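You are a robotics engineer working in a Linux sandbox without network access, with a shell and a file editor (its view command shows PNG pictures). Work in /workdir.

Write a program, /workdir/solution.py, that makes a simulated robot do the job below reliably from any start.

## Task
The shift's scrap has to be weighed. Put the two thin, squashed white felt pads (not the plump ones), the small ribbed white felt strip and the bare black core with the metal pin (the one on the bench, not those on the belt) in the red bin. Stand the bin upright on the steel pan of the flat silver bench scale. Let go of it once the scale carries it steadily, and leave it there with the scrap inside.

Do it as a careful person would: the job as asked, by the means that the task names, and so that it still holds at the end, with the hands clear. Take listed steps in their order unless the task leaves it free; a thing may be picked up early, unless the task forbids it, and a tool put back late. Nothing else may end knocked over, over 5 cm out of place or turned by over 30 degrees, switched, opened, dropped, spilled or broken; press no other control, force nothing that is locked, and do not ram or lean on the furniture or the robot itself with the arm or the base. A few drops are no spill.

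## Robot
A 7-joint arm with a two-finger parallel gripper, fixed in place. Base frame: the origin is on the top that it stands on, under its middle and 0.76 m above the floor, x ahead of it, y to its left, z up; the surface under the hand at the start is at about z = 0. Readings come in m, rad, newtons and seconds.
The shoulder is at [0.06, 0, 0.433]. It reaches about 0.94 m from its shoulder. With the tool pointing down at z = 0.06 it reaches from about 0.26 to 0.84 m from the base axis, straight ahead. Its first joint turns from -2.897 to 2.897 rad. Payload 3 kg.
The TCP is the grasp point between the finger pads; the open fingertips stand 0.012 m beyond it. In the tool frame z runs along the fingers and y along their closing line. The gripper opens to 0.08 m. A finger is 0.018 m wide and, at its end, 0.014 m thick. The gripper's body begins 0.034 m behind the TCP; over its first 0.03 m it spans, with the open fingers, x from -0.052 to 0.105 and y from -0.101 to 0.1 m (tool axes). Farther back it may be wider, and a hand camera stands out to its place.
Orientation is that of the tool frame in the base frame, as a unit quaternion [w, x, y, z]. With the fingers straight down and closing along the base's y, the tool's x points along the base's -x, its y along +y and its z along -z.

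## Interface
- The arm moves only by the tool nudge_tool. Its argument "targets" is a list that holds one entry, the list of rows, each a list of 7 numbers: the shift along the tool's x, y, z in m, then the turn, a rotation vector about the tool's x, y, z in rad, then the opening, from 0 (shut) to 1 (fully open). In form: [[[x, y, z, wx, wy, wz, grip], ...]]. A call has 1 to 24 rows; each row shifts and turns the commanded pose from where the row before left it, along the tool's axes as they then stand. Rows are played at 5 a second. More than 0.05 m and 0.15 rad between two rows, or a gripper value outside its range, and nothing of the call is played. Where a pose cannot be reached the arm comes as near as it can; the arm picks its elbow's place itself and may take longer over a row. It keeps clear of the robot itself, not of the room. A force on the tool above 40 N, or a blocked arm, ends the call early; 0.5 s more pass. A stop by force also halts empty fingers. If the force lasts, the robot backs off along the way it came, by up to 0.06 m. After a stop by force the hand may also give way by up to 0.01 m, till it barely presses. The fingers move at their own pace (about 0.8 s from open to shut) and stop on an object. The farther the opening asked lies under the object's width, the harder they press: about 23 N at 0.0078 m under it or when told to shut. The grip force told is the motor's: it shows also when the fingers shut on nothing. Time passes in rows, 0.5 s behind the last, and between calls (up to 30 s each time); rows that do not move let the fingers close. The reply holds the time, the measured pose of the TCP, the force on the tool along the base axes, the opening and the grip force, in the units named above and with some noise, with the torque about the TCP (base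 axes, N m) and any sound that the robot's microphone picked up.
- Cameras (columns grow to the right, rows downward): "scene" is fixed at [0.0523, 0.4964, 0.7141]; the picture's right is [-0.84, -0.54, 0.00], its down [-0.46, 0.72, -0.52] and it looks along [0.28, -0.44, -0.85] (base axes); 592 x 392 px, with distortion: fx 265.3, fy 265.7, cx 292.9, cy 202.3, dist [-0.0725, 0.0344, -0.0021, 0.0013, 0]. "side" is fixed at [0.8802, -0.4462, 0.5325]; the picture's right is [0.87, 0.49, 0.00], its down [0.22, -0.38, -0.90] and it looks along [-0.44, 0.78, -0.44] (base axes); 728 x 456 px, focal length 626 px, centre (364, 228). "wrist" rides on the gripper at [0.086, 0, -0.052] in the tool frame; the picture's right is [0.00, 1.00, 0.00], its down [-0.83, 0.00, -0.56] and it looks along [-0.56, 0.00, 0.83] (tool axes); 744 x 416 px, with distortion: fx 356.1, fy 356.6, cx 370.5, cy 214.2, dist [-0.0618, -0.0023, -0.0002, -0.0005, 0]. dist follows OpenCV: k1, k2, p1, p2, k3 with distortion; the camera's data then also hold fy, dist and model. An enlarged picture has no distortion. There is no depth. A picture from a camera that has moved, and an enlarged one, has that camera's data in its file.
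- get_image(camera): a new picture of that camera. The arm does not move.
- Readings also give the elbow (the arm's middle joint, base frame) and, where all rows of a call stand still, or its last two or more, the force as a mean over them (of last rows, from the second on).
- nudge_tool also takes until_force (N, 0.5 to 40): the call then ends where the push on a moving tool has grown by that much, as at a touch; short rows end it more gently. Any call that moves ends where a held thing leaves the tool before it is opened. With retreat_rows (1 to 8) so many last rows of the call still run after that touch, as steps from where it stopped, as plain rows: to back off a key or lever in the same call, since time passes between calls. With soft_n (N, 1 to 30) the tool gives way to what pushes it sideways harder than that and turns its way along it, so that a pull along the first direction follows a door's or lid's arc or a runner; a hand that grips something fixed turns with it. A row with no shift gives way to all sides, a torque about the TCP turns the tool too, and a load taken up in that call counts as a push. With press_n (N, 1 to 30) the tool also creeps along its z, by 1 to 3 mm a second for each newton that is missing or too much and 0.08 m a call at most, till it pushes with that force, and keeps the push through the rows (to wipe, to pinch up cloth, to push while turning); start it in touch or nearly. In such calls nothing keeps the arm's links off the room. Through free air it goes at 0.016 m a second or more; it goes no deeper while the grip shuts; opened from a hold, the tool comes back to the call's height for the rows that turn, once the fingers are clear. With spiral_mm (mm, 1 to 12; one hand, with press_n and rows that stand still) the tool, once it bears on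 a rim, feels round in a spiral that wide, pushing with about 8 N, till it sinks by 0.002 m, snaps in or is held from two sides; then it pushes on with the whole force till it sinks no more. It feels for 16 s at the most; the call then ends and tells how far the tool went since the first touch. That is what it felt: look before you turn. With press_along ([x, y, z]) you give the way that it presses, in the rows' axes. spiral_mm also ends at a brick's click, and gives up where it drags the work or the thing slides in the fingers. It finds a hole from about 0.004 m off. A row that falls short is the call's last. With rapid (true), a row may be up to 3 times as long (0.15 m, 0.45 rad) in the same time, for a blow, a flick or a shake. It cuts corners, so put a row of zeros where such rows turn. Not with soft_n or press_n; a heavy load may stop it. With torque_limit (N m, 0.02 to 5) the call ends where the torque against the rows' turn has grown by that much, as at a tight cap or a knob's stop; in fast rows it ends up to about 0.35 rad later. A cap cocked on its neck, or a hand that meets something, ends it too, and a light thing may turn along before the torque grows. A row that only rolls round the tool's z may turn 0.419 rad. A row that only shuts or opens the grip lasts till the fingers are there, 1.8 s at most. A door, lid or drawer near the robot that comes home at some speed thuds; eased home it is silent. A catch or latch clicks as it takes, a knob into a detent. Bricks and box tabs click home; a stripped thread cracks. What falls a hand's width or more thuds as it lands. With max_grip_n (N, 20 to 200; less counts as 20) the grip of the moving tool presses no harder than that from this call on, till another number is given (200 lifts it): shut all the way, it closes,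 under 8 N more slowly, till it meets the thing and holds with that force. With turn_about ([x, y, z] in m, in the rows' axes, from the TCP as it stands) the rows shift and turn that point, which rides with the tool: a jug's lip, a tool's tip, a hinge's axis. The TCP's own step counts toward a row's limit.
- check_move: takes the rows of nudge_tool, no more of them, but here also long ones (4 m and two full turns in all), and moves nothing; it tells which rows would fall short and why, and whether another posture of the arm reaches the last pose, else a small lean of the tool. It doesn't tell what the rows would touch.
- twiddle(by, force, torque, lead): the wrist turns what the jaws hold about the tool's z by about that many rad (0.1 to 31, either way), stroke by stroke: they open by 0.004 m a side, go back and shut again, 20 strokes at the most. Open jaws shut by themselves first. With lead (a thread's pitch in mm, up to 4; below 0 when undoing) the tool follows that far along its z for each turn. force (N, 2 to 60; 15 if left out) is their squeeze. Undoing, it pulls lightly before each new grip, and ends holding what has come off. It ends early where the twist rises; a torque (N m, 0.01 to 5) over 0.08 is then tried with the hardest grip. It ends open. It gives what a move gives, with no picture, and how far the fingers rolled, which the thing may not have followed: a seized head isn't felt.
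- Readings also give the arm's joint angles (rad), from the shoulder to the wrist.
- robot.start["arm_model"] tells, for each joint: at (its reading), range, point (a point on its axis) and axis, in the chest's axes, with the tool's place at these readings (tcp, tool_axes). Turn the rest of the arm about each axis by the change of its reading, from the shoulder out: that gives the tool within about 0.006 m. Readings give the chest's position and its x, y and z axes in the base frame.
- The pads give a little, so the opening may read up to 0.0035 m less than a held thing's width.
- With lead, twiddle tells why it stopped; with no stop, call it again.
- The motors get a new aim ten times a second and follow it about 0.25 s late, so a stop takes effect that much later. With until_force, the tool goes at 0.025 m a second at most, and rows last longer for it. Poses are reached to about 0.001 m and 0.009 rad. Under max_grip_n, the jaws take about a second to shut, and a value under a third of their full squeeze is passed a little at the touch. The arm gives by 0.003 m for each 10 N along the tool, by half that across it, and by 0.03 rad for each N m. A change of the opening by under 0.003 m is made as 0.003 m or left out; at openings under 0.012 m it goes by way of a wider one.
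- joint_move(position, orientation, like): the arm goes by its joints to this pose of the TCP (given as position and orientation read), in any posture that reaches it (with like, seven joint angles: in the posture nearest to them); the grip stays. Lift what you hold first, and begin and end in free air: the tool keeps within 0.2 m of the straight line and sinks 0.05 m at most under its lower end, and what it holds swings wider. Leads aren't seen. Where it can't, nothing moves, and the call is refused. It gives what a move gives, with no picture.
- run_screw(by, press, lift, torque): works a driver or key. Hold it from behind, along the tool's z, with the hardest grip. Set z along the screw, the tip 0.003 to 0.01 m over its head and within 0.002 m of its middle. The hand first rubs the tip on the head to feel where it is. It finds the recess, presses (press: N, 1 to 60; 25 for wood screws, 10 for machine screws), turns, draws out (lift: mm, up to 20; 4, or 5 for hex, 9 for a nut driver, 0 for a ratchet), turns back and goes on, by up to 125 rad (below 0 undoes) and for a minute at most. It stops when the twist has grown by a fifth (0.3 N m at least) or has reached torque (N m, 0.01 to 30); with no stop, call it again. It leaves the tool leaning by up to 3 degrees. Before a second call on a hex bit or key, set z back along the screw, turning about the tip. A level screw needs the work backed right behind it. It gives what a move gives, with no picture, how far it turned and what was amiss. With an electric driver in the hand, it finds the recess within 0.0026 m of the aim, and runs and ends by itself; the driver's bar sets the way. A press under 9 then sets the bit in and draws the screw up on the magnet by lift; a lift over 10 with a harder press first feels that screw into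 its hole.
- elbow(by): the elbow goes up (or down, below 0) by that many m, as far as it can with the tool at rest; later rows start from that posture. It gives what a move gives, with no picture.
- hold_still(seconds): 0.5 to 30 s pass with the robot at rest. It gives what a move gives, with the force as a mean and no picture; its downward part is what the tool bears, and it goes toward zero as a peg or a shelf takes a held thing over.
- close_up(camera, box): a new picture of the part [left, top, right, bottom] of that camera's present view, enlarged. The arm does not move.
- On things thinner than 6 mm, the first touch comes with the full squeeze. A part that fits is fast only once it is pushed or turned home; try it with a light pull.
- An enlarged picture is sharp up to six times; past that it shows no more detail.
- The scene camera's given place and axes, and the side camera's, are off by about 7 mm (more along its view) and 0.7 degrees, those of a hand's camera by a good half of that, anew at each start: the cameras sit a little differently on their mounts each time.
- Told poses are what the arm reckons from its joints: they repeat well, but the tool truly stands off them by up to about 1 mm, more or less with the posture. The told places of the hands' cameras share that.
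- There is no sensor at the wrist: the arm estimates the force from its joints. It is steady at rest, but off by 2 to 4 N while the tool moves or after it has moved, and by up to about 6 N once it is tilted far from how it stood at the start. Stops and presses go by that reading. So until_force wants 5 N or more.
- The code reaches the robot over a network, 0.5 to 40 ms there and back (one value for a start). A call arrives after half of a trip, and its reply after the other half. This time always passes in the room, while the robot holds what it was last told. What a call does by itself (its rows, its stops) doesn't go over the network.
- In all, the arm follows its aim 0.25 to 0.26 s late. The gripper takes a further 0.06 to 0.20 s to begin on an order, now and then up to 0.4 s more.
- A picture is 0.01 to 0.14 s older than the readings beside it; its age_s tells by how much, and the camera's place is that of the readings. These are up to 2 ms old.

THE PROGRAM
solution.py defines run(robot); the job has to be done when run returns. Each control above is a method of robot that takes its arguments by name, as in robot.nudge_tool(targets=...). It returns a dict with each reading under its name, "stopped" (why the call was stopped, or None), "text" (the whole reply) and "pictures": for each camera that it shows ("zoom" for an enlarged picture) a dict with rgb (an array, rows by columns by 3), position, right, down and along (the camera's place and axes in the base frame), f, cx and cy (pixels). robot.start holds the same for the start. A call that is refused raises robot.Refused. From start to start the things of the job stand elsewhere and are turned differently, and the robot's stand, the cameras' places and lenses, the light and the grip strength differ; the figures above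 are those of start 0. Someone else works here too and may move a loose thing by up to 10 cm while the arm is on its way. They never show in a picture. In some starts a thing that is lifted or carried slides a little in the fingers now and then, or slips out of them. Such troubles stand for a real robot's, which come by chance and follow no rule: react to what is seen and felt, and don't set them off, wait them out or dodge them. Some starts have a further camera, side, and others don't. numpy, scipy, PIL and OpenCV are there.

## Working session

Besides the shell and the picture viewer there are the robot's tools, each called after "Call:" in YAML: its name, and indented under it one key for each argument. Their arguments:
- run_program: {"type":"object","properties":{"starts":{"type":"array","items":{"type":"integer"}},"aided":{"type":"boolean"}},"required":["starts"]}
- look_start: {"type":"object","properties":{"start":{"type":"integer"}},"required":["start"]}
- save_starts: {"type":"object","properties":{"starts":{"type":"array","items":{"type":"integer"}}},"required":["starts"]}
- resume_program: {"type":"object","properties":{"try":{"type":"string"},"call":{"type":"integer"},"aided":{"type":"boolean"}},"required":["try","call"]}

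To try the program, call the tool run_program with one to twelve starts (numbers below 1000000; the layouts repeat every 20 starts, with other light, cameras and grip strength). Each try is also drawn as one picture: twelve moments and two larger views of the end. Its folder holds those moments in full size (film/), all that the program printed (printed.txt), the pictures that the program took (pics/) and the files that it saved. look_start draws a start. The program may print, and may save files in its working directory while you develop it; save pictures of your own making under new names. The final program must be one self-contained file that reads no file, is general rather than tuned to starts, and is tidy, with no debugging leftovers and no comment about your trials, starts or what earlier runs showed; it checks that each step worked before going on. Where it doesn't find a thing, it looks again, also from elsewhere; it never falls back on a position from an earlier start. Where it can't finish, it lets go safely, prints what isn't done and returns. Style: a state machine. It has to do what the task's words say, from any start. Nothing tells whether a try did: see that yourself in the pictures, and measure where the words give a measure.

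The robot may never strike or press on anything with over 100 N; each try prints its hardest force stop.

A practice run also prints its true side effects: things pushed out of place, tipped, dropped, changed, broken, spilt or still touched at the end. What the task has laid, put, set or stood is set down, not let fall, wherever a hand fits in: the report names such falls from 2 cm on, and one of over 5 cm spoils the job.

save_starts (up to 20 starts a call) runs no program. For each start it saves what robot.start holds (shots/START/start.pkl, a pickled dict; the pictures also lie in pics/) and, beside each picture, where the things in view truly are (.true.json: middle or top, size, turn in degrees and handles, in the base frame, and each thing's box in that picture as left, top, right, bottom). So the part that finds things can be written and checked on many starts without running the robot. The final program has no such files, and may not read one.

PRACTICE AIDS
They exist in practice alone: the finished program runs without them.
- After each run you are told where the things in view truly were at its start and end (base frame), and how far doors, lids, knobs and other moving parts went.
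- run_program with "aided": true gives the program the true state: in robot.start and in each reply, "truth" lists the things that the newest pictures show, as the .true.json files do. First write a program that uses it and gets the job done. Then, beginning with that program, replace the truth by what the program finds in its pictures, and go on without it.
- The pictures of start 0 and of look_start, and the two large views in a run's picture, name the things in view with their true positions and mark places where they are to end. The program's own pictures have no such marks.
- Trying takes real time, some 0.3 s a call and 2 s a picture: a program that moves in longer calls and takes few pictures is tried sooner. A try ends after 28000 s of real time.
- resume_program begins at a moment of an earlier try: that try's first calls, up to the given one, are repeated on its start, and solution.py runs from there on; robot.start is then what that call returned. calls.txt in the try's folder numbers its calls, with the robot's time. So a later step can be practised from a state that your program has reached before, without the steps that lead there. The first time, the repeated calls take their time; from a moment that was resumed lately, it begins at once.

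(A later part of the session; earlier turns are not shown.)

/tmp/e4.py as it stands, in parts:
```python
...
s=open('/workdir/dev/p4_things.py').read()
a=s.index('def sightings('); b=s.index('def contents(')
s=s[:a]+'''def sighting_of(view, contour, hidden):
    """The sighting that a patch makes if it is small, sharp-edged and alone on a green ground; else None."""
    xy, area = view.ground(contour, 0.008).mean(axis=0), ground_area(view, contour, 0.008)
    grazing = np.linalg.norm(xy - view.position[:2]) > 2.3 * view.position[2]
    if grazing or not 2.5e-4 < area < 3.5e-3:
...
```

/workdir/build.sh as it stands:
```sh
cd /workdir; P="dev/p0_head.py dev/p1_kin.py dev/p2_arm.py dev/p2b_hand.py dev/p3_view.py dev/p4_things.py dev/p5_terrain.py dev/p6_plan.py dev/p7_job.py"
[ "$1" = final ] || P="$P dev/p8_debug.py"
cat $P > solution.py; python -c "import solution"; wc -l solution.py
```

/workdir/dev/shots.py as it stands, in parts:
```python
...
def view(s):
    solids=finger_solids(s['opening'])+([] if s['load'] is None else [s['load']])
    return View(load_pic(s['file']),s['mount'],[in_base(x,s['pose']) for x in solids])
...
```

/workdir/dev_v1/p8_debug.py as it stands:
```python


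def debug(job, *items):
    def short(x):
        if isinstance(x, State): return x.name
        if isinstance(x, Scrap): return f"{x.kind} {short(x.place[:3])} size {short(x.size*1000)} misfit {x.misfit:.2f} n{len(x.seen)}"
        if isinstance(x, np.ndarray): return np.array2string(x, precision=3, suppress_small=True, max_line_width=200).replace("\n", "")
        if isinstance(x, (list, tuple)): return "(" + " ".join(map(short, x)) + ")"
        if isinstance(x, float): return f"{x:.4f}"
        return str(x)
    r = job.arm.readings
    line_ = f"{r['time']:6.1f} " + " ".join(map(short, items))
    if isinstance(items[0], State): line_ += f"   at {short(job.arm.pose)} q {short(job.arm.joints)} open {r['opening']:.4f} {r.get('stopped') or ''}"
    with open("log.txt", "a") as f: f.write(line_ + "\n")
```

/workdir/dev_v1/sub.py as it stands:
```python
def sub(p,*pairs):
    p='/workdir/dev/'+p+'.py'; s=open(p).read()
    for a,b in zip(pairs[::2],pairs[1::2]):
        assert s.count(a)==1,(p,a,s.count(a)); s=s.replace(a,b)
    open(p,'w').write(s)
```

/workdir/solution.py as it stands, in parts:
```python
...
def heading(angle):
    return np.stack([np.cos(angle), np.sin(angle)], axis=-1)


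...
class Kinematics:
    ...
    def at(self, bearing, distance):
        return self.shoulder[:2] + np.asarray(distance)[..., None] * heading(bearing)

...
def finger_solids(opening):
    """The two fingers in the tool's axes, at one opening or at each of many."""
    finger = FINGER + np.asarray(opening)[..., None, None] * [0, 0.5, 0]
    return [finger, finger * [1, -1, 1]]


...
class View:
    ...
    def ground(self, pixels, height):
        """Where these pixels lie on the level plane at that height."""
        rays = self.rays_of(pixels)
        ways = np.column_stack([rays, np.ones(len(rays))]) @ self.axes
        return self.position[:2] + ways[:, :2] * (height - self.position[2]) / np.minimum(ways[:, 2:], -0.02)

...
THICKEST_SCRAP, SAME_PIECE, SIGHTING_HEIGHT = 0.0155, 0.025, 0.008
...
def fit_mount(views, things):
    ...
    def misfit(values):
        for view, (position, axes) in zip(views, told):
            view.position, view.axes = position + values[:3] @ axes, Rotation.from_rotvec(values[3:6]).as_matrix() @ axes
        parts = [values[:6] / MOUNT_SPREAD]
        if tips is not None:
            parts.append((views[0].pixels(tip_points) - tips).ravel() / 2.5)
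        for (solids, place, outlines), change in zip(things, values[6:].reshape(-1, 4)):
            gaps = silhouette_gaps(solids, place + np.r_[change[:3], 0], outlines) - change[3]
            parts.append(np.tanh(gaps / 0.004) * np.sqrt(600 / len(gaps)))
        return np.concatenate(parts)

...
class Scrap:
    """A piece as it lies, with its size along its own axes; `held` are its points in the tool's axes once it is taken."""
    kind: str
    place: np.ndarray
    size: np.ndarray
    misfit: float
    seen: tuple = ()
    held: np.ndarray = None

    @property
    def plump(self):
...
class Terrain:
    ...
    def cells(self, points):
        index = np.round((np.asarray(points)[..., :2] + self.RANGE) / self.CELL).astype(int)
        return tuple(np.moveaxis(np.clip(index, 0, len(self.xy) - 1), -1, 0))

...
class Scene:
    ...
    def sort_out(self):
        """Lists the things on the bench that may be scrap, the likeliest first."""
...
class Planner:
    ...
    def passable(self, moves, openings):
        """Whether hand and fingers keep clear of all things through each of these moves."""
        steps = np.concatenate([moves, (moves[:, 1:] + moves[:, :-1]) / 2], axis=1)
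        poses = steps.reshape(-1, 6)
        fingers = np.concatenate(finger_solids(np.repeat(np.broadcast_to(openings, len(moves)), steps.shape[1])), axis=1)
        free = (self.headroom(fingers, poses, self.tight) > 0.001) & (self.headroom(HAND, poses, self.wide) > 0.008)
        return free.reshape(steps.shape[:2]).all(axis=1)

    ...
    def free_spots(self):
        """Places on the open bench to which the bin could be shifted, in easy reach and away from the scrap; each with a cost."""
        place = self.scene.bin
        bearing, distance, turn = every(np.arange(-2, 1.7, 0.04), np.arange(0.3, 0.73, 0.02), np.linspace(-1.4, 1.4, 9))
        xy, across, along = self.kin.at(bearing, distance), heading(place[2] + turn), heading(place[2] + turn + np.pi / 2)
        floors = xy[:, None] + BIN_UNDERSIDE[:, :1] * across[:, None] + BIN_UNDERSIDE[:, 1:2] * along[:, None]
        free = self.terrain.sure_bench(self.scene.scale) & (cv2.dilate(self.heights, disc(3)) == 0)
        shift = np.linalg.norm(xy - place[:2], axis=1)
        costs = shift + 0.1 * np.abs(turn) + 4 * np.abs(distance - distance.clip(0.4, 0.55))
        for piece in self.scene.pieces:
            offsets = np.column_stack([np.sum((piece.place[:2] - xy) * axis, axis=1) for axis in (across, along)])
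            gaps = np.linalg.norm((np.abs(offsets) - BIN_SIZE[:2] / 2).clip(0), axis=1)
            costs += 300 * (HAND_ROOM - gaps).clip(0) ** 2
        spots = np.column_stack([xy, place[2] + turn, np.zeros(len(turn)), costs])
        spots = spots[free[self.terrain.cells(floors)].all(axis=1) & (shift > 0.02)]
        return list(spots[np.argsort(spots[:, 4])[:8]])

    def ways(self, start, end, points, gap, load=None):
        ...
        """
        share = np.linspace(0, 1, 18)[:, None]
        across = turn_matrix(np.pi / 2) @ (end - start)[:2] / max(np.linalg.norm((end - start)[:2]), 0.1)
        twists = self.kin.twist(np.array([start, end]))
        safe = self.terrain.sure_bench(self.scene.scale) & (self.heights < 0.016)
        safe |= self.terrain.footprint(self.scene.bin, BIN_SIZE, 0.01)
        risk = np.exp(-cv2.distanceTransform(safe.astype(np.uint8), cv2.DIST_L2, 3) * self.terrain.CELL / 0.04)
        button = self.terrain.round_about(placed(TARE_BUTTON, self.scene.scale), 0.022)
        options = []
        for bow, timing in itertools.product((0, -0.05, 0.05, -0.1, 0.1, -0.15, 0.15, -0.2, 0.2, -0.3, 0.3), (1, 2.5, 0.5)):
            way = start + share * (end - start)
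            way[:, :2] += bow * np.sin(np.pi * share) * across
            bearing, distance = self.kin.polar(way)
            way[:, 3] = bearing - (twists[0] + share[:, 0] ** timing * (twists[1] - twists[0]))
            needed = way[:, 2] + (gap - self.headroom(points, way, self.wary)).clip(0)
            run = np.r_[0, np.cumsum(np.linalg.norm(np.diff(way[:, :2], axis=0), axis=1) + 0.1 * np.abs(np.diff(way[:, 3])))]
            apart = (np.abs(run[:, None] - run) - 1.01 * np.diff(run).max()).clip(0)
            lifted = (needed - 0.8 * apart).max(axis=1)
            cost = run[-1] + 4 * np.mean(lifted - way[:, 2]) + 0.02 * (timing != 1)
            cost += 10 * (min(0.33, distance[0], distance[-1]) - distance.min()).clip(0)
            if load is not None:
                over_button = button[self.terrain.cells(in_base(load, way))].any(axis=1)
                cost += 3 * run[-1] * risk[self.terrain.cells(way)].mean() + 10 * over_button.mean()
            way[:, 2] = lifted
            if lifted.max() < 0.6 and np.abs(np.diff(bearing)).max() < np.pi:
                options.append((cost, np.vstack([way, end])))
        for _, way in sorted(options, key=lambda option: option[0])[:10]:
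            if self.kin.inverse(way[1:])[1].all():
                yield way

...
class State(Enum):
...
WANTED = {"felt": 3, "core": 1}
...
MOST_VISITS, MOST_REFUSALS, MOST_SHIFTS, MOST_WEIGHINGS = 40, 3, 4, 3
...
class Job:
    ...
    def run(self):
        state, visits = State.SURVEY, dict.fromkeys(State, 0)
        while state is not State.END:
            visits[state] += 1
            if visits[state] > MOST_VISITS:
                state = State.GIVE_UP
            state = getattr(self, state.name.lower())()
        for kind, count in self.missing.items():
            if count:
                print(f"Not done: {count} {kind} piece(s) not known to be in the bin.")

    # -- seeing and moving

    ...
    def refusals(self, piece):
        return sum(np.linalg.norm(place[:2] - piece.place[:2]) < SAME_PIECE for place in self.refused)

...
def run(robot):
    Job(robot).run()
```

```bash
cd /workdir && sed -n 1300,1760p solution.py
```

```text
        """
        for cost, move in moves:
            off = move[0] - self.arm.pose
            near = np.linalg.norm(off[:3]) < 0.04 and np.abs(wrap(off[3:])).max() < 0.35
            if near and cost - moves[0][0] < slack and self.arm.can_follow(move[:2]):
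                return move if self.arm.follow(line(self.arm.pose, move[0])) else None
        return None

    def feel_in(self, pose):
        """Goes straight to the pose, stopping at a touch; returns how far it stayed from it."""
        self.arm.follow(line(self.arm.pose, pose), until_force=TOUCH)
        return np.linalg.norm(self.arm.measured[:3] - pose[:3])

    def holds_piece(self):
        return self.load is not None and (self.arm.squeeze > 0.8 or self.arm.pinch(self.arm.grip - 0.0035))

    def holds_bin(self):
        return 0.0015 < self.arm.opening < 0.012

    # -- finding things

    def bin_bearing(self):
        """In which direction the bin stands, by what is known so far."""
        if self.scene.bin is not None:
            return self.kin.polar(self.scene.bin)[0]
        for view in map(View, self.robot.start["pictures"].values()):
            patch = red_patch(view)
            if patch is not None:
                return self.kin.polar(view.ground(patch, 0.05).mean(axis=0))[0]
        return self.kin.polar(self.arm.pose)[0]

    def sweep(self):
        """Takes the pictures of the next round of the survey."""
        centre, views = self.bin_bearing(), []
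        for offset, distance, pitch in SURVEY_ROUNDS[self.survey_round]:
            pose = self.high_pose(centre + np.radians(offset), distance, np.radians(pitch))
            if not (views and self.arm.follow(self.kin.arc(self.arm.pose, pose), pace=0.045)):
                self.swing_high(pose)
            views.append(self.picture())
        self.survey_round += 1
        return views

    def survey(self):
        """Looks over the bench from high up, and from elsewhere each time that something is missing."""
        if self.survey_round == len(SURVEY_ROUNDS):
            return State.GIVE_UP
        views = self.sweep()
        if self.mount is None:
            views = self.survey_views = self.survey_views + views
        bin_place, scale_place = find_bin(views, self.scene.scale), find_scale(views)
        if self.mount is None:
            if bin_place is None or scale_place is None:
                return State.SURVEY
            self.mount = fit_mount(views, [(BIN, bin_place, bin_outlines(views)),
                                           (SCALE, scale_place, scale_outlines(views, scale_place))])
            bin_place = fit_solids(BIN, bin_outlines(views), [bin_place]).place
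            scale_place = fit_solids(SCALE, scale_outlines(views, scale_place), [scale_place]).place
        if bin_place is not None:
            self.scene.put_bin(bin_place)
        if scale_place is not None:
            self.scene.put_scale(scale_place)
        for view in views:
            self.scene.note(view)
        return State.CHOOSE

    def locate_bin(self, count=3):
        """Finds the bin anew near its last place; yields each picture that shows it."""
        for view in self.looks_at(np.r_[self.scene.bin[:2], 0.05], 0.4, count):
            place = find_bin([view], self.scene.scale)
            if place is not None:
                self.scene.put_bin(place)
                self.scene.note(view)
                yield view

    def find_bin(self):
        found = any(self.locate_bin())
        if self.load is not None:
            return State.STOW if found else State.GIVE_UP
        return State.CHOOSE if found else State.SURVEY

    def confirm_scale(self, view):
        """The scale's place by those of its edges that the bin leaves in view; or None."""
        return confirm(SCALE, scale_outlines([view], self.scene.scale), self.scene.scale, 0.035)

    def find_scale(self):
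        for view in self.looks_at(np.r_[self.scene.scale[:2], SCALE_HEIGHT], 0.4, 4):
            place = find_scale([view])
            if place is None:
                place = self.confirm_scale(view)
            if place is not None:
                self.scale_settled = self.scale_doubted and np.linalg.norm(place[:2] - self.scene.scale[:2]) < 0.01
                self.scene.put_scale(place)
                self.scene.note(view)
                self.to_scale = True
                return State.GRIP_BIN
        return State.SURVEY

    # -- gathering the scrap

    def candidates(self):
        """The pieces on the bench that are still wanted; those that gave trouble come last."""
        self.scene.sort_out()
        pieces = [piece for piece in self.scene.pieces if self.refusals(piece) < MOST_REFUSALS]
        wanted = [piece for kind, count in self.missing.items() for piece in [p for p in pieces if p.kind == kind][:count]]
        return sorted(wanted, key=self.refusals)

    def refusals(self, piece):
        return sum(np.linalg.norm(place[:2] - piece.place[:2]) < SAME_PIECE for place in self.refused)

    def choose(self):
        """Picks the next piece, unless the bin must first stand where the hand gets into it."""
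        if not any(self.missing.values()):
            return State.COUNT
        pieces = self.candidates()
        if not pieces:
            return State.SURVEY if self.survey_round < len(SURVEY_ROUNDS) else self.weigh()
        self.piece = pieces[0]
        releases = self.planner().releases(PAD_IN_HAND)
        if (not releases or releases[0][0] > 1.6) and self.may_shift_bin():
            return self.shift_bin()
        return State.INSPECT

    def weigh(self):
        return State.END if self.weighed else State.FIND_SCALE

    def may_shift_bin(self):
        return self.shifts < MOST_SHIFTS and bool(self.planner(but=self.scene.bin).free_spots())

    def shift_bin(self):
        self.shifts += 1
        self.to_scale = False
        return State.GRIP_BIN

    def sight_piece(self, view):
        """Measures the chosen piece in a new picture, also where it has been moved; None if it isn't shown."""
        here = self.piece.place[:2]
        others = [p.place[:2] for p in self.scene.pieces if np.linalg.norm(p.place[:2] - here) > SAME_PIECE]
        ground = self.scene.terrain.open_ground(self.scene.scale)
        seen = [s for s in self.scene.note(view)
                if s.kind == self.piece.kind and np.linalg.norm(s.xy - here) < 0.13
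                and ground[self.scene.terrain.cells(s.xy)] and all(np.linalg.norm(s.xy - xy) > SAME_PIECE for xy in others)]
        if not seen:
            return None
        nearest = min(seen, key=lambda s: np.linalg.norm(s.xy - here))
        expected = view.ground(view.pixels(self.piece.corners[:8].mean(axis=0)), SIGHTING_HEIGHT)[0]
        unmoved = np.linalg.norm(nearest.xy - expected) < 0.01
        before = [s for s in self.piece.seen if unmoved and (s.whole or not nearest.whole)]
        return measure(nearest, *before[:2])

    def inspect(self):
        """Looks at the chosen piece from near by and from low down, where its thickness shows."""
        last_look = [in_base(CAMERA_PLACE[None], move[0])[0]
                     for _, move in self.planner(but=self.piece.place).approaches(self.piece)[:1]]
        self.aims, sighted = 0, False
        for view in self.looks_at(np.r_[self.piece.place[:2], 0.006], 0.22, 3, 1.0, last_look):
            piece = self.sight_piece(view)
            if piece is not None:
                self.piece, sighted = piece, True
                if piece.seen[0].whole:
                    break
            elif view.sample(shrunk(view.green, 3), np.r_[self.piece.place[:2], 0.006]):
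                return self.lose_piece(self.piece.place)
        return State.APPROACH if sighted else self.refuse_piece()

    def refuse_piece(self):
        self.refused.append(self.piece.place)
        return State.CHOOSE

    def lose_piece(self, place):
        self.scene.forget(place)
        self.lost_at, self.piece = place, None
        return State.SEARCH

    def approach(self):
        """Goes over the piece, for a last look at whether it lies where it was thought to."""
        planner = self.planner(but=self.piece.place)
        moves = planner.approaches(self.piece)
        beside_bin = (np.abs(local(self.piece.place, self.scene.bin)) < BIN_SIZE[:2] / 2 + HAND_ROOM).all()
        if beside_bin and (not moves or moves[0][0] > AWKWARD):
            # The other pieces go first, which leaves more room for the bin.
            if sum(self.missing.values()) > 1 and not self.refusals(self.piece):
                return self.refuse_piece()
            if self.may_shift_bin():
                return self.shift_bin()
        if not self.travel(planner, moves):
            return self.refuse_piece()
        view = self.picture()
        piece = self.sight_piece(view)
        if piece is None and view.sample(view.green, np.r_[self.piece.place[:2], 0.006]):
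            return self.lose_piece(self.piece.place)
        if piece is not None:
            moved, self.piece = np.linalg.norm(piece.place[:2] - self.piece.place[:2]), piece
            if moved > 0.012:
                return State.INSPECT
        if self.piece.misfit > 1.7 or self.piece.plump:
            return self.refuse_piece()
        self.aims += 1
        moves = self.planner(but=self.piece.place).approaches(self.piece)
        self.move = self.line_up(moves, 0.3 if self.aims < 2 else np.inf)
        if self.move is None:
            return State.APPROACH if self.aims < 4 else self.refuse_piece()
        return State.PICK if len(self.move) == 2 else State.RAKE

    def rake(self):
        """Sweeps a piece that lies too far off for a grasp a little nearer."""
        _, beside, end = self.move
        if self.feel_in(beside) < 0.004:
            self.arm.follow(line(self.arm.pose, end), pace=0.004, until_force=TOUCH)
            self.arm.follow(line(self.arm.pose, self.arm.pose + 0.15 * (beside - end)))
        self.arm.follow(line(self.arm.pose, backed_off(self.arm.pose, STAND_OFF)))
        self.scene.forget(self.piece.place)
        self.piece = replace(self.piece, seen=())
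        return State.INSPECT

    def pick(self):
        """Takes the piece by its sides."""
        stand_off, grasp = self.move
        opening = float(self.piece.opening_at(grasp))
        across = abs(np.cos(grasp[3] - self.piece.place[2])) < 0.7
        self.arm.set_grip(opening)
        if self.feel_in(grasp) < 0.004:
            if self.arm.close_on(self.piece.size[0 if across else 1]):
                self.piece = self.piece.taken_at(grasp)
                self.scene.forget(self.piece.place)
                return State.STOW
            self.arm.set_grip(opening)
        self.arm.follow(line(self.arm.pose, stand_off))
        self.arm.set_grip(FULL_OPENING)
        return self.lose_piece(self.piece.place)

    def piece_slipped(self):
        place = self.arm.measured
        self.arm.follow(line(self.arm.pose, raised(self.arm.pose, max(self.arm.pose[2], 0.15))))
        self.arm.set_grip(FULL_OPENING)
        return self.lose_piece(place)

    def stow(self):
        """Carries the piece to the bin and lets it go close over the bin's floor."""
        planner = self.planner()
        arrived = self.travel(planner, planner.releases(self.piece, self.lying), self.load, gap=0.03)
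        if not self.holds_piece():
            return self.piece_slipped()
        place = confirm(BIN, bin_outlines([self.picture()]), self.scene.bin, 0.03) if arrived else None
        if place is None:
            return State.FIND_BIN
        self.scene.put_bin(place)
        move = self.line_up(self.planner().releases(self.piece, self.lying))
        if move is None:
            return State.STOW
        short = self.feel_in(move[1])
        if not self.holds_piece():
            return self.piece_slipped()
        view = self.picture()
        round_fingers = np.column_stack([move[1, :2] + 0.025 * heading(np.arange(12) * np.pi / 6), np.full(12, 0.01)])
        inside = short < 0.015 and view.sample(view.green, round_fingers).mean() < 0.15
        if inside:
            self.arm.set_grip(RELEASE_OPENING)
            self.missing[self.piece.kind] -= 1
            self.piece, self.weighed = None, False
        self.lying.append(move[1, :2])
        self.arm.follow(line(self.arm.pose, move[0]))
        if not inside:
            return State.FIND_BIN
        self.arm.set_grip(FULL_OPENING)
        return State.CHOOSE

    def search(self):
        """Looks round the place where a piece was lost from sight or from the fingers."""
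        for view in self.looks_at(np.r_[self.lost_at[:2], 0.006], 0.36, 3):
            self.scene.note(view)
            if len(self.candidates()) >= sum(self.missing.values()):
                return State.CHOOSE
        return State.COUNT

    def count(self):
        """Settles what is missing, by a vote of what the bin shows, what the bench shows and what was put in."""
        inside = None
        for view in self.locate_bin():
            shown = contents(view, self.scene.bin)
            inside = {kind: max(shown[kind], inside[kind] if inside else 0) for kind in WANTED}
            if all(inside[kind] >= WANTED[kind] for kind in WANTED):
                break
        if inside is None:
            return State.SURVEY
        self.scene.sort_out()
        for kind, wanted in WANTED.items():
            outside = sum(p.kind == kind and not p.plump and self.refusals(p) < MOST_REFUSALS for p in self.scene.pieces)
            self.missing[kind] = sorted([max(0, wanted - inside[kind]), outside, self.missing[kind]])[1]
        return State.CHOOSE if any(self.missing.values()) else self.weigh()

    # -- moving the bin

    def bin_goals(self):
        """Places (x, y, yaw, height, cost) for the bin: crosswise on the pan, clear of the button; or on the bench."""
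        if not self.to_scale:
            return self.planner(but=self.scene.bin).free_spots()
        x, y, height = placed(PAN_MIDDLE, self.scene.scale)
        return [np.r_[x, y, self.scene.scale[2] + turn, height, 0] for turn in (-np.pi / 2, np.pi / 2)]

    def grip_bin(self):
        """Takes the bin by a wall, in a way that also lets the arm stand it at its goal."""
        goals = self.bin_goals()
        if not goals:
            return State.CHOOSE
        if not self.travel(self.planner(), self.planner(but=self.scene.bin).bin_moves(goals)):
            return State.FIND_BIN
        place = confirm(BIN, bin_outlines([self.picture()]), self.scene.bin, 0.03)
        if place is None:
            return State.FIND_BIN
        self.scene.put_bin(place)
        move = self.line_up(self.planner(but=place).bin_moves(goals))
        if move is None:
            return State.GRIP_BIN
        self.arm.set_grip(WALL_OPENING)
        short = self.feel_in(move[1])
        if short < 0.02:
            if short > 0.003:
                self.arm.follow(line(self.arm.pose, backed_off(self.arm.pose, 0.004)))
            self.arm.set_grip(0.0)
            if self.holds_bin():
                self.bin_grip, self.weighed = self.arm.pose, False
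                self.bin_goal = shifted(move[2], [0, 0, self.bin_grip[2] - move[1, 2]])
                return State.CARRY_BIN
            self.arm.set_grip(WALL_OPENING)
        self.arm.follow(line(self.arm.pose, move[0]))
        self.arm.set_grip(FULL_OPENING)
        return State.FIND_BIN

    def carried_bin(self, pose):
        """The bin's place with the hand that holds it at this pose."""
        place, change = self.scene.bin, pose - self.bin_grip
        xy = pose[:2] + turn_matrix(change[3]) @ (place[:2] - self.bin_grip[:2])
        return np.r_[xy, place[2] + change[3], place[3] + change[2]]

    def let_go_of_bin(self):
        self.arm.set_grip(WALL_OPENING)
        place = self.carried_bin(self.arm.measured)
        self.arm.follow(line(self.arm.pose, backed_off(self.arm.pose, STAND_OFF)))
        self.arm.set_grip(FULL_OPENING)
        self.scene.bin, self.bin_grip, self.lying = place, None, []

    def carry_to(self, hover):
        underside = in_tool(placed(BIN_UNDERSIDE, self.scene.bin), self.bin_grip)
        moves = [(0, np.array([hover, self.bin_goal]))]
        return self.travel(self.planner(but=self.scene.bin), moves, underside, CARRY_GAP - 0.002)

    def off_button(self):
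        return turn_matrix(self.scene.scale[2]) @ OFF_BUTTON

    def carry_bin(self):
        """Carries the bin over its goal; at the scale it stays a little aside, so that the scale's edge shows."""
        inward = self.carried_bin(self.bin_goal)[:2] - self.bin_goal[:2]
        aside = 0.6 * inward + self.off_button() if self.to_scale else np.zeros(2)
        hover = shifted(self.bin_goal, np.r_[aside, CARRY_GAP])
        arrived = self.carry_to(hover) or (self.holds_bin() and self.carry_to(hover))
        if not self.holds_bin():
            return self.bin_slipped()
        if not arrived:
            return self.turn_back()
        return State.CHECK_SCALE if self.to_scale else State.SET_BIN_DOWN

    def bin_slipped(self):
        self.let_go_of_bin()
        return State.FIND_BIN

    def turn_back(self):
        if self.bin_goal is self.bin_grip:
            return State.GIVE_UP
        self.to_scale, self.bin_goal = False, self.bin_grip
        return State.CARRY_BIN

    def check_scale(self):
        """Makes sure that the scale is still under the bin, and brings the bin over the middle of the pan."""
        old, place = self.scene.scale, self.confirm_scale(self.picture())
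        if place is None and not self.scale_settled:
            self.scale_doubted = True
            return self.turn_back()
        if place is not None:
            self.scene.scale = place
            self.bin_goal = shifted(self.bin_goal, placed(PAN_MIDDLE, place) - placed(PAN_MIDDLE, old))
        over_pan = raised(self.bin_goal, self.arm.pose[2])
        arrived = self.arm.follow([shifted(over_pan, np.r_[self.off_button(), 0]), over_pan], pace=0.02)
        if not self.holds_bin():
            return self.bin_slipped()
        return State.SET_BIN_DOWN if arrived else State.CARRY_BIN

    def lower_bin(self, height):
        """Lowers the bin till it stands, which should be with the tool at that height; tells whether it does."""
        lowest = raised(self.arm.pose, height - 0.012)
        stopped = not self.arm.follow(line(self.arm.pose, lowest), pace=0.004, until_force=6.0)
        while stopped and self.holds_bin() and self.arm.pose[2] > height + 0.003:
            # It may have slid down in the fingers, or the touch was false: a firmer one tells.
            touch = self.arm.pose
            stopped = not self.arm.follow(line(touch, lowest), pace=0.002, until_force=9.0)
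            if touch[2] - self.arm.pose[2] < 0.004:
                self.arm.follow(line(self.arm.pose, touch))
                break
        return stopped and self.hand_over()

    def hand_over(self):
        """Eases the hand down till it gives by as much as the bin's weight makes it: then the ground bears the bin."""
        for _ in range(10):
            self.arm.follow([shifted(self.arm.pose, [0, 0, -0.0004])])
            if self.arm.measured[2] - self.arm.pose[2] > 0.00085:
                return True
        return False

    def wait_till_steady(self):
        forces = [np.inf]
        for _ in range(6):
            self.arm.wait(1.0)
            forces.append(self.arm.readings["ft_force"][2])
            if abs(forces[-1] - forces[-2]) < 0.5:
                return

    def set_bin_down(self):
        """Stands the bin down, and lets go once the load on the hand stays the same."""
        stands = self.lower_bin(self.bin_goal[2])
        if not self.holds_bin():
            return self.bin_slipped()
        if self.to_scale and not stands:
            return self.turn_back()
        self.wait_till_steady()
        self.let_go_of_bin()
        return State.VERIFY if self.to_scale else State.FIND_BIN

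    def verify(self):
        """Checks from above that the bin stands crosswise in the middle of the pan."""
        self.weighings += 1
        for view in self.locate_bin():
            scale = self.confirm_scale(view)
            if scale is not None:
                self.scene.scale = scale
                off_middle = np.linalg.norm(local(self.scene.bin, scale) - PAN_MIDDLE[:2])
                if off_middle < 0.02 and abs(np.cos(self.scene.bin[2] - scale[2])) < 0.25:
                    self.weighed = True
                    return State.COUNT
                return State.GRIP_BIN if self.weighings < MOST_WEIGHINGS else State.GIVE_UP
        return self.shift_bin() if self.weighings < MOST_WEIGHINGS else State.GIVE_UP

    def give_up(self):
        """Sets down what the hand holds, draws the hand back and tells what isn't done."""
        if self.bin_grip is not None:
            if self.holds_bin():
                self.lower_bin(self.bin_grip[2] - self.scene.bin[3])
            self.let_go_of_bin()
        elif self.holds_piece():
            planner = self.planner(but=self.piece.place)
            moves = planner.grasps(self.piece)
            move = self.line_up(moves) if self.travel(planner, moves, self.load) else None
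            if move is not None:
                self.feel_in(move[1])
            self.arm.set_grip(RELEASE_OPENING)
        self.arm.follow(line(self.arm.pose, raised(self.arm.pose, max(self.arm.pose[2], 0.2))))
        print("Not done: the bin is not known to stand on the scale's pan.")
        return State.END


def run(robot):
    Job(robot).run()
```

```bash
cd /workdir && cat lg.sh && d=$(ls -d runs/025_start108*) && sh lg.sh $d 100 135 200 | head -70; grep -n "" $d/calls.txt | sed -n 95,135p | cut -c1-200
```

```text
# usage: lg.sh rundir from to width
sed -E 's/ q \[[^]]*\]//; s/ +/ /g; s/([^0-9])0\.([0-9])/\1.\2/g; s/ open [0-9.]*//' /workdir/runs/$1/log.txt | uniq | sed -n "${2:-1},${3:-999}p" | cut -c1-${4:-150}
95:95 127.1 s get_image
96:96 127.6 s check_move
97:97 128.3 s nudge_tool
98:98 133.6 s nudge_tool
99:99 133.6 s get_image
100:100 134.6 s nudge_tool
101:101 136.1 s nudge_tool
102:102 137.2 s nudge_tool
103:103 138.2 s check_move
104:104 142.3 s nudge_tool
105:105 142.4 s get_image
106:106 142.9 s check_move
107:107 145.4 s nudge_tool
108:108 145.4 s get_image
109:109 145.8 s check_move
110:110 146.5 s nudge_tool
111:111 147.7 s nudge_tool
112:112 151.4 s nudge_tool
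113:113 152.5 s nudge_tool
114:114 154.0 s hold_still
115:115 154.6 s check_move
116:116 157.7 s nudge_tool
117:117 157.8 s get_image
118:118 158.5 s check_move
119:119 159.2 s nudge_tool
120:120 164.5 s nudge_tool
121:121 164.5 s get_image
122:122 165.5 s nudge_tool
123:123 167.0 s nudge_tool
124:124 168.1 s nudge_tool
125:125 169.9 s check_move
126:126 172.0 s nudge_tool
127:127 172.0 s get_image
128:128 173.0 s check_move
129:129 176.3 s nudge_tool
130:130 176.3 s get_image
131:131 177.2 s check_move
132:132 178.6 s nudge_tool
133:133 179.7 s nudge_tool
134:134 183.4 s nudge_tool
135:135 184.5 s nudge_toolsed: can't read /workdir/runs/runs/025_start108/log.txt: No such file or directory
```

```bash
cd /workdir && awk 'length>120{print FILENAME": "FNR": "length}' dev/p[0-7]*.py; python -m pyflakes solution.py 2>&1 | head; cat dev/sub.py; cat dev/p8_debug.py | head -80
```

```text
dev/p4_things.py: 186: 121
dev/p4_things.py: 278: 122
dev/p6_plan.py: 95: 121
dev/p6_plan.py: 201: 130
dev/p6_plan.py: 204: 122
dev/p6_plan.py: 230: 124
dev/p6_plan.py: 236: 125
dev/p7_job.py: 232: 123
dev/p7_job.py: 269: 124
dev/p7_job.py: 415: 121
python3.13: No module named pyflakes
def sub(p,*pairs):
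    p='/workdir/dev/'+p+'.py'; s=open(p).read()
    for a,b in zip(pairs[::2],pairs[1::2]):
        assert s.count(a)==1,(p,a,s.count(a)); s=s.replace(a,b)
    open(p,'w').write(s)


# ---- development only
import pickle as _pickle
_J = [None]
def _short(x):
    if isinstance(x, State): return x.name
    if isinstance(x, Scrap): return f"{x.kind} {_short(x.place[:3])} size {np.round(x.size*1000,1)} mis {x.misfit:.2f} n{len(x.seen)}{'' if not x.seen or x.seen[0].whole else ' part'}"
    if isinstance(x, np.ndarray): return np.array2string(x, precision=3, suppress_small=True, max_line_width=300).replace("\n", "")
    if isinstance(x, (list, tuple)): return "(" + " ".join(map(_short, x)) + ")"
    if isinstance(x, float): return f"{x:.4f}"
    return str(x)
def _log(*items):
    with open("log.txt", "a") as f: f.write(f"{_J[0].arm.readings['time']:6.1f} " + " ".join(map(_short, items)) + "\n")
def _wrap(owner, name, before=None, after=None):
    inner = getattr(owner, name) if isinstance(owner, type) else owner[name]
    def outer(*a, **k):
        if before: before(*a, **k)
        r = inner(*a, **k)
        if after: after(r, *a, **k)
        return r
    if isinstance(owner, type): setattr(owner, name, outer)
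    else: owner[name] = outer
for _s in State:
    if _s is not State.END:
        _wrap(Job, _s.name.lower(), before=lambda job, _s=_s: _log(_s, "at", job.arm.pose, "q", job.arm.joints, f"open {job.arm.opening:.4f}"))
class _Spy:
    def __init__(self, robot): self._r, self._n, self._last = robot, 0, {}
    def __getattr__(self, name): return getattr(self._r, name)
    def get_image(self, **k):
        r = self._r.get_image(**k); job = _J[0]; self._n += 1
        with open("shots.pkl", "ab") as f:
            _pickle.dump(dict(n=self._n, time=job.arm.readings["time"], truth=r.get("truth"), pose=job.arm.measured, opening=job.arm.opening, load=job.load, mount=job.mount, bin=job.scene.bin, scale=job.scene.scale, holding_bin=job.bin_grip is not None), f)
        return r
def _init(job, robot): _J[0] = job
_wrap(Job, "__init__", before=_init)
_wrap(Job, "sight_piece", after=lambda r, *a: _log("  sight", r))
_wrap(Job, "candidates", after=lambda r, job: _log("  cand", [f"{p.kind[0]}{p.place[:2].round(2)}" for p in job.scene.pieces], job.missing))
_wrap(Job, "line_up", after=lambda r, job, moves, *a: _log("  line_up", None if r is None else ([c for c, m in moves if m is r][0], r[1:]), len(moves)))
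_wrap(Job, "feel_in", after=lambda r, job, pose: r > 0.003 and _log("  short", r))
_wrap(Job, "travel", after=lambda r, job, planner, moves, *a, **k: r or _log("  travel failed", len(moves), moves[:1]))
_wrap(Job, "swing_high", after=lambda r, job, pose: _log("  swing", r))
_wrap(Job, "lower_bin", after=lambda r, job, h: _log("  lowered", r, job.arm.measured[2] - h, job.arm.readings["ft_force"]))
_wrap(Job, "wait_till_steady", after=lambda r, job: (_log("  steady", job.arm.readings["ft_force"], job.arm.measured[2] - job.arm.pose[2]), job.to_scale and _display(job)))
def _display(job):
    for c, p in job.robot.start["pictures"].items():
        if c == "wrist": continue
        v = View(p); spot = placed(np.array([0.0, -0.088, 0.018]), job.scene.scale)
        x, y = v.pixels(spot); r = max(12, 0.07 * p["f"] / np.linalg.norm(spot - v.position))
        try:
            z = job.robot.close_up(camera=c, box=[int(x - r), int(y - r * .7), int(x + r), int(y + r * .7)])["pictures"]["zoom"]["rgb"]
            cv2.imwrite(f"display_{c}.png", cv2.resize(z[:, :, ::-1], (300, 210)))
        except job.robot.Refused: pass
_wrap(Job, "verify", after=lambda r, job: _log("  final", r, local(job.scene.bin, job.scene.scale) - PAN_MIDDLE[:2], wrap(job.scene.bin[2] - job.scene.scale[2], np.pi)))
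_wrap(Arm, "pinch", after=lambda r, arm, w: _log("  pinch", "ok" if r else "no", float(w), arm.opening, arm.squeeze))
_wrap(Arm, "can_follow", after=lambda r, *a: r or _log("  cannot follow"))
_el = lambda arm: abs(heading(np.arctan2(arm.pose[1], arm.pose[0]) + np.pi / 2) @ arm.readings["elbow"][:2])
_wrap(Arm, "raise_elbow", before=lambda arm: _el(arm) > 0.17 and _log("  elbow", _el(arm)), after=lambda r, arm: _el(arm) > 0.17 and _log("  elbow still", _el(arm)))
_wrap(Arm, "settle", after=lambda r, arm, reply, aim: r or _log("  stop", str(reply["stopped"])[:70], arm.measured[:3] - aim[:3]))
_wrap(globals(), "confirm", after=lambda r, solids, outlines, place, slack: _log("  confirm", "bin" if solids is BIN else "scale", None if r is None else (r - place)[:3]))
_wrap(globals(), "contents", after=lambda r, *a: _log("  contents", r))
_wrap(globals(), "find_bin", after=lambda r, *a: _log("  find_bin", r))
_wrap(globals(), "find_scale", after=lambda r, *a: _log("  find_scale", r))
def run(robot):
    Job(_Spy(robot)).run()
```

```bash
cd /workdir && awk '$1>98 && $1<136' runs/025_start108/log.txt | sed -E 's/ q \[[^]]*\]//; s/ +/ /g' | cut -c1-190; tail -22 runs/025_start108/log.txt | sed -E 's/ q \[[^]]*\]//; s/ +/ /g' | cut -c1-150
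```

```text
 102.7 sight felt [ 0.816 0.337 -0.169] size [28.2 30.1 11.3] mis 0.11 n3
 103.9 line_up (0.8070 [[0.816 0.337 0.018 2.973 0.524 0. ]]) 8
 103.9 PICK at [0.777 0.344 0.087 2.973 0.524 0. ] open 0.0797
 111.4 pinch ok 0.0251 0.0253 2.6000
 111.4 STOW at [0.816 0.337 0.018 2.973 0.524 0. ] open 0.0253
 115.4 stop stopped in row 15: the held thing left the tool; the commanded pose is [-0.001 0. -0. ]
 115.4 travel failed 8 ((0.4487 [[ 0.359 0.402 0.155 3.212 0.175 -0.314] [ 0.359 0.402 0.037 3.212 0.175 -0.314]]))
 115.4 FIND_BIN at [ 0.358 0.403 0.155 -3.075 0.176 -0.314] open 0.0253
 116.7 stop stopped in row 4: the held thing left the tool; the commanded pose is [ 0.027 -0.043 -0.122]
 116.7 travel failed 8 ((0.0301 [[0.323 0.441 0.361 3.142 0.524 0. ]]))
 116.7 find_bin [0.341 0.438 0.42 0. ]
 116.7 STOW at [ 0.35 0.398 0.238 -3.076 0.189 -0.305] open 0.0253
 118.7 stop stopped in row 5: the held thing left the tool; the commanded pose is [-0. 0. 0.005]
 118.7 travel failed 8 ((0.4355 [[ 0.358 0.399 0.155 3.212 0.175 -0.314] [ 0.358 0.399 0.037 3.212 0.175 -0.314]]))
 118.7 FIND_BIN at [ 0.358 0.399 0.161 -3.071 0.175 -0.317] open 0.0253
 120.3 stop stopped in row 5: the held thing left the tool; the commanded pose is [-0.013 -0.066 -0.084]
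 120.3 travel failed 8 ((0.0305 [[0.322 0.438 0.361 3.142 0.524 0. ]]))
 120.3 find_bin [0.341 0.437 0.42 0. ]
 120.3 STOW at [ 0.309 0.372 0.277 -3.069 0.268 -0.236] open 0.0253
 121.8 stop stopped in row 3: the held thing left the tool; the commanded pose is [-0.025 -0.036 0.102]
 121.8 travel failed 8 ((0.4371 [[ 0.358 0.398 0.155 3.212 0.175 -0.314] [ 0.358 0.398 0.037 3.212 0.175 -0.314]]))
 121.8 FIND_BIN at [ 0.333 0.362 0.257 -3.115 0.237 -0.258] open 0.0253
 123.9 find_bin [0.343 0.438 0.418 0. ]
 123.9 STOW at [ 0.322 0.437 0.361 -3.142 0.524 0. ] open 0.0253
 127.1 confirm bin [-0.001 0.001 0.003]
 128.3 line_up (0.4349 [[ 0.358 0.4 0.037 3.213 0.175 -0.314]]) 8
 208.1 contents {'felt': 2, 'core': 1}
 212.6 find_bin [0.344 0.439 0.415 0. ]
 212.6 contents {'felt': 3, 'core': 1}
 212.6 FIND_SCALE at [ 0.447 0.53 0.329 -2.443 0. 0. ] open 0.0801
 216.5 find_scale [0.602 0.176 3.93 0. ]
 216.5 GRIP_BIN at [ 0.581 0.173 0.329 -2.793 0.524 0. ] open 0.0801
 220.9 confirm bin [-0.003 -0. 0.008]
 222.0 line_up (0.0685 [[0.407 0.468 0.059 1.994 0. 0. ] [0.666 0.112 0.077 7.072 0. 0. ]]) 8
 228.0 CARRY_BIN at [ 0.407 0.468 0.059 -4.29 0. 0. ] open 0.0037
 231.9 CHECK_SCALE at [ 0.684 0.192 0.119 -5.494 0. 0. ] open 0.0037
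 231.9 confirm scale [-0.003 0.002 -0.002]
 234.1 SET_BIN_DOWN at [ 0.663 0.116 0.119 -5.494 0. 0. ] open 0.0037
 237.3 stop stopped in row 13: the force on the tool changed by as much as was ask [ 0.001 -0.001 0.012]
 239.5 lowered True 0.0002 (-0.6000 -0.4000 2.6000)
 247.1 steady (0.2000 -0.5000 2.8000) 0.0010
 251.4 VERIFY at [ 0.664 0.115 0.156 0.795 -0.001 -0.002] open 0.0797
 254.1 find_bin [0.609 0.169 2.368 0.018]
 254.1 confirm scale [ 0.001 -0. -0. ]
 254.1 final COUNT [-0.001 -0.005] -1.5604
 254.1 COUNT at [0.622 0.182 0.361 1.047 0.524 0. ] open 0.0797
 255.4 find_bin [0.609 0.168 2.367 0.018]
 255.4 contents {'felt': 3, 'core': 1}
```

```bash
cd /workdir && cp -r dev /tmp/dev_before_tidy && cat > /tmp/tidy.py <<'EOF'
import sys; sys.path.insert(0,'/workdir/dev')
from sub import sub
sub('p4_things',
"""            view.position, view.axes = position + values[:3] @ axes, Rotation.from_rotvec(values[3:6]).as_matrix() @ axes
""","""            view.position = position + values[:3] @ axes
            view.axes = Rotation.from_rotvec(values[3:6]).as_matrix() @ axes
""",
'''    """A piece as it lies, with its size along its own axes; `held` are its points in the tool's axes once it is taken."""
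''','''    """A piece as it lies, with its size along its own axes.

    `held` are its points in the tool's axes once it is taken.
    """
''')
sub('p6_plan',
"""        fingers = np.concatenate(finger_solids(np.repeat(np.broadcast_to(openings, len(moves)), steps.shape[1])), axis=1)
""","""        openings = np.repeat(np.broadcast_to(openings, len(moves)), steps.shape[1])
        fingers = np.concatenate(finger_solids(openings), axis=1)
""",
'''        """Places on the open bench to which the bin could be shifted, in easy reach and away from the scrap; each with a cost."""
''','''        """Places (x, y, yaw, height, cost) on the open bench for the bin, in easy reach and away from the scrap."""
''',
"""        xy, across, along = self.kin.at(bearing, distance), heading(place[2] + turn), heading(place[2] + turn + np.pi / 2)
""","""        xy = self.kin.at(bearing, distance)
        across, along = heading(place[2] + turn), heading(place[2] + turn + np.pi / 2)
""",
"""        options = []
        for bow, timing in itertools.product((0, -0.05, 0.05, -0.1, 0.1, -0.15, 0.15, -0.2, 0.2, -0.3, 0.3), (1, 2.5, 0.5)):
""","""        bows, options = (0, -0.05, 0.05, -0.1, 0.1, -0.15, 0.15, -0.2, 0.2, -0.3, 0.3), []
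        for bow, timing in itertools.product(bows, (1, 2.5, 0.5)):
""",
"""            run = np.r_[0, np.cumsum(np.linalg.norm(np.diff(way[:, :2], axis=0), axis=1) + 0.1 * np.abs(np.diff(way[:, 3])))]
            apart = (np.abs(run[:, None] - run) - 1.01 * np.diff(run).max()).clip(0)
            lifted = (needed - 0.8 * apart).max(axis=1)
            cost = run[-1] + 4 * np.mean(lifted - way[:, 2]) + 0.02 * (timing != 1)
""","""            steps = np.linalg.norm(np.diff(way[:, :2], axis=0), axis=1) + 0.1 * np.abs(np.diff(way[:, 3]))
            covered = np.r_[0, np.cumsum(steps)]
            apart = (np.abs(covered[:, None] - covered) - 1.01 * steps.max()).clip(0)
            lifted = (needed - 0.8 * apart).max(axis=1)
            cost = covered[-1] + 4 * np.mean(lifted - way[:, 2]) + 0.02 * (timing != 1)
""",
"cost += 3 * run[-1] * risk","cost += 3 * covered[-1] * risk")
sub('p7_job',
"""        wanted = [piece for kind, count in self.missing.items() for piece in [p for p in pieces if p.kind == kind][:count]]
""","""        wanted = []
        for kind, count in self.missing.items():
            wanted += [piece for piece in pieces if piece.kind == kind][:count]
""",
"""                if s.kind == self.piece.kind and np.linalg.norm(s.xy - here) < 0.13
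                and ground[self.scene.terrain.cells(s.xy)] and all(np.linalg.norm(s.xy - xy) > SAME_PIECE for xy in others)]
""","""                if s.kind == self.piece.kind and ground[self.scene.terrain.cells(s.xy)]
                and np.linalg.norm(s.xy - here) < 0.13 and all(np.linalg.norm(s.xy - xy) > SAME_PIECE for xy in others)]
""",
"""        self.scene.sort_out()
        for kind, wanted in WANTED.items():
            outside = sum(p.kind == kind and not p.plump and self.refusals(p) < MOST_REFUSALS for p in self.scene.pieces)
            self.missing[kind] = sorted([max(0, wanted - inside[kind]), outside, self.missing[kind]])[1]
""","""        self.scene.sort_out()
        outside = [p.kind for p in self.scene.pieces if not p.plump and self.refusals(p) < MOST_REFUSALS]
        for kind, wanted in WANTED.items():
            self.missing[kind] = sorted([max(0, wanted - inside[kind]), outside.count(kind), self.missing[kind]])[1]
""",
"""            state = getattr(self, state.name.lower())()
""","""            try:
                state = getattr(self, state.name.lower())()
            except self.robot.Refused as refusal:
                print(f"Not done: the robot refused a call ({refusal}).")
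                state = State.END if state is State.GIVE_UP else State.GIVE_UP
""")
EOF
python /tmp/tidy.py; for f in dev/p[0-7]*.py; do echo "== $f: head $(head -c 40 $f | od -c | head -1 | cut -c9-40)  tail $(tail -c 4 $f | od -c | head -1| cut -c9-)"; done
sh build.sh final; awk 'length>120{print FILENAME": "FNR": "length}' solution.py
cat > /tmp/unused.py <<'EOF'
import ast,re,collections
src=open('/workdir/solution.py').read(); t=ast.parse(src)
words=collections.Counter(re.findall(r'[A-Za-z_]\w*',src))
for n in ast.walk(t):
    if isinstance(n,(ast.FunctionDef,ast.ClassDef)) and words[n.name]<2: print('def unused',n.name)
    if isinstance(n,ast.Name) and isinstance(n.ctx,ast.Store) and words[n.id]<2: print('name unused',n.id,n.lineno)
    if isinstance(n,ast.alias) and words[n.asname or n.name]<2: print('import',n.name)
stores={n.attr for n in ast.walk(t) if isinstance(n,ast.Attribute) and isinstance(n.ctx,ast.Store)}
loads={n.attr for n in ast.walk(t) if isinstance(n,ast.Attribute) and isinstance(n.ctx,ast.Load)}
print('attrs never read',stores-loads)
for f in ast.walk(t):
    if isinstance(f,ast.FunctionDef):
        st={n.id for n in ast.walk(f) if isinstance(n,ast.Name) and isinstance(n.ctx,ast.Store)}|{a.arg for a in f.args.args}
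        ld={n.id for n in ast.walk(f) if isinstance(n,ast.Name) and isinstance(n.ctx,ast.Load)}
        u=st-ld-{'_','self'}
        if u: print(f.name,u)
EOF
python /tmp/unused.py; grep -n -i -E "start [0-9]|trial|earlier run|debug|open\(|truth|layout|pickle|TODO" solution.py
```

```text
== dev/p0_head.py: head   "   "   "   P   u   t       t   tail   o   n  \n  \n
== dev/p1_kin.py: head  \n   #       -   -   -   -   -   tail   t   )  \n  \n
== dev/p2_arm.py: head  \n   #       -   -   -   -   -   tail   s   )  \n  \n
== dev/p2b_hand.py: head  \n   #       -   -   -   -   -   tail   s   )  \n  \n
== dev/p3_view.py: head  \n   #       -   -   -   -   -   tail   ]   )  \n  \n
== dev/p4_things.py: head  \n   #       -   -   -   -   -   tail   e   n   )  \n
== dev/p5_terrain.py: head  \n   #       -   -   -   -   -   tail   0   2   )  \n
== dev/p6_plan.py: head  \n   #       -   -   -   -   -   tail   w   a   y  \n
== dev/p7_job.py: head  \n   #       -   -   -   -   -   tail   n   (   )  \n
1772 solution.py
def unused choose
def unused inspect
def unused approach
def unused rake
def unused pick
def unused stow
def unused search
def unused grip_bin
def unused carry_bin
def unused check_scale
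def unused set_bin_down
def unused verify
def unused give_up
attrs never read set()
```

```bash
cd /workdir && for f in dev/p4_things.py dev/p5_terrain.py dev/p6_plan.py; do echo >> $f; done; sh build.sh final; grep -n -B3 "^# ------" solution.py | head -50; md5sum solution.py; cp solution.py dev/final_v1.py
```

```text
1775 solution.py
16-from scipy.spatial.transform import Rotation
17-
18-
19:# ---------------------------------------------------------------- geometry
--
145-    return np.linspace(start, start + step, count)
146-
147-
148:# ---------------------------------------------------------------- moving
--
249-        self.readings = self.robot.hold_still(seconds=seconds)
250-
251-
252:# ---------------------------------------------------------------- the hand
--
290-    return (points - poses[..., None, :3]) @ tool_axes(poses)
291-
292-
293:# ---------------------------------------------------------------- pictures
--
437-    return (np.asarray(xy)[..., :2] - place[:2]) @ turn_matrix(place[2])
438-
439-
440:# ---------------------------------------------------------------- the things
--
790-    return measure_core(seen) if seen[0].kind == "core" else measure_felt(seen)
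791-
792-
793:# ---------------------------------------------------------------- the bench
--
927-                self.terrain.clear(piece.place, piece.size, 0.02)
928-
929-
930:# ---------------------------------------------------------------- planning
--
1180-                yield way
1181-
1182-
1183:# ---------------------------------------------------------------- the job
9ce403aac2f1d061a197d3bc6efefa40  solution.py
```

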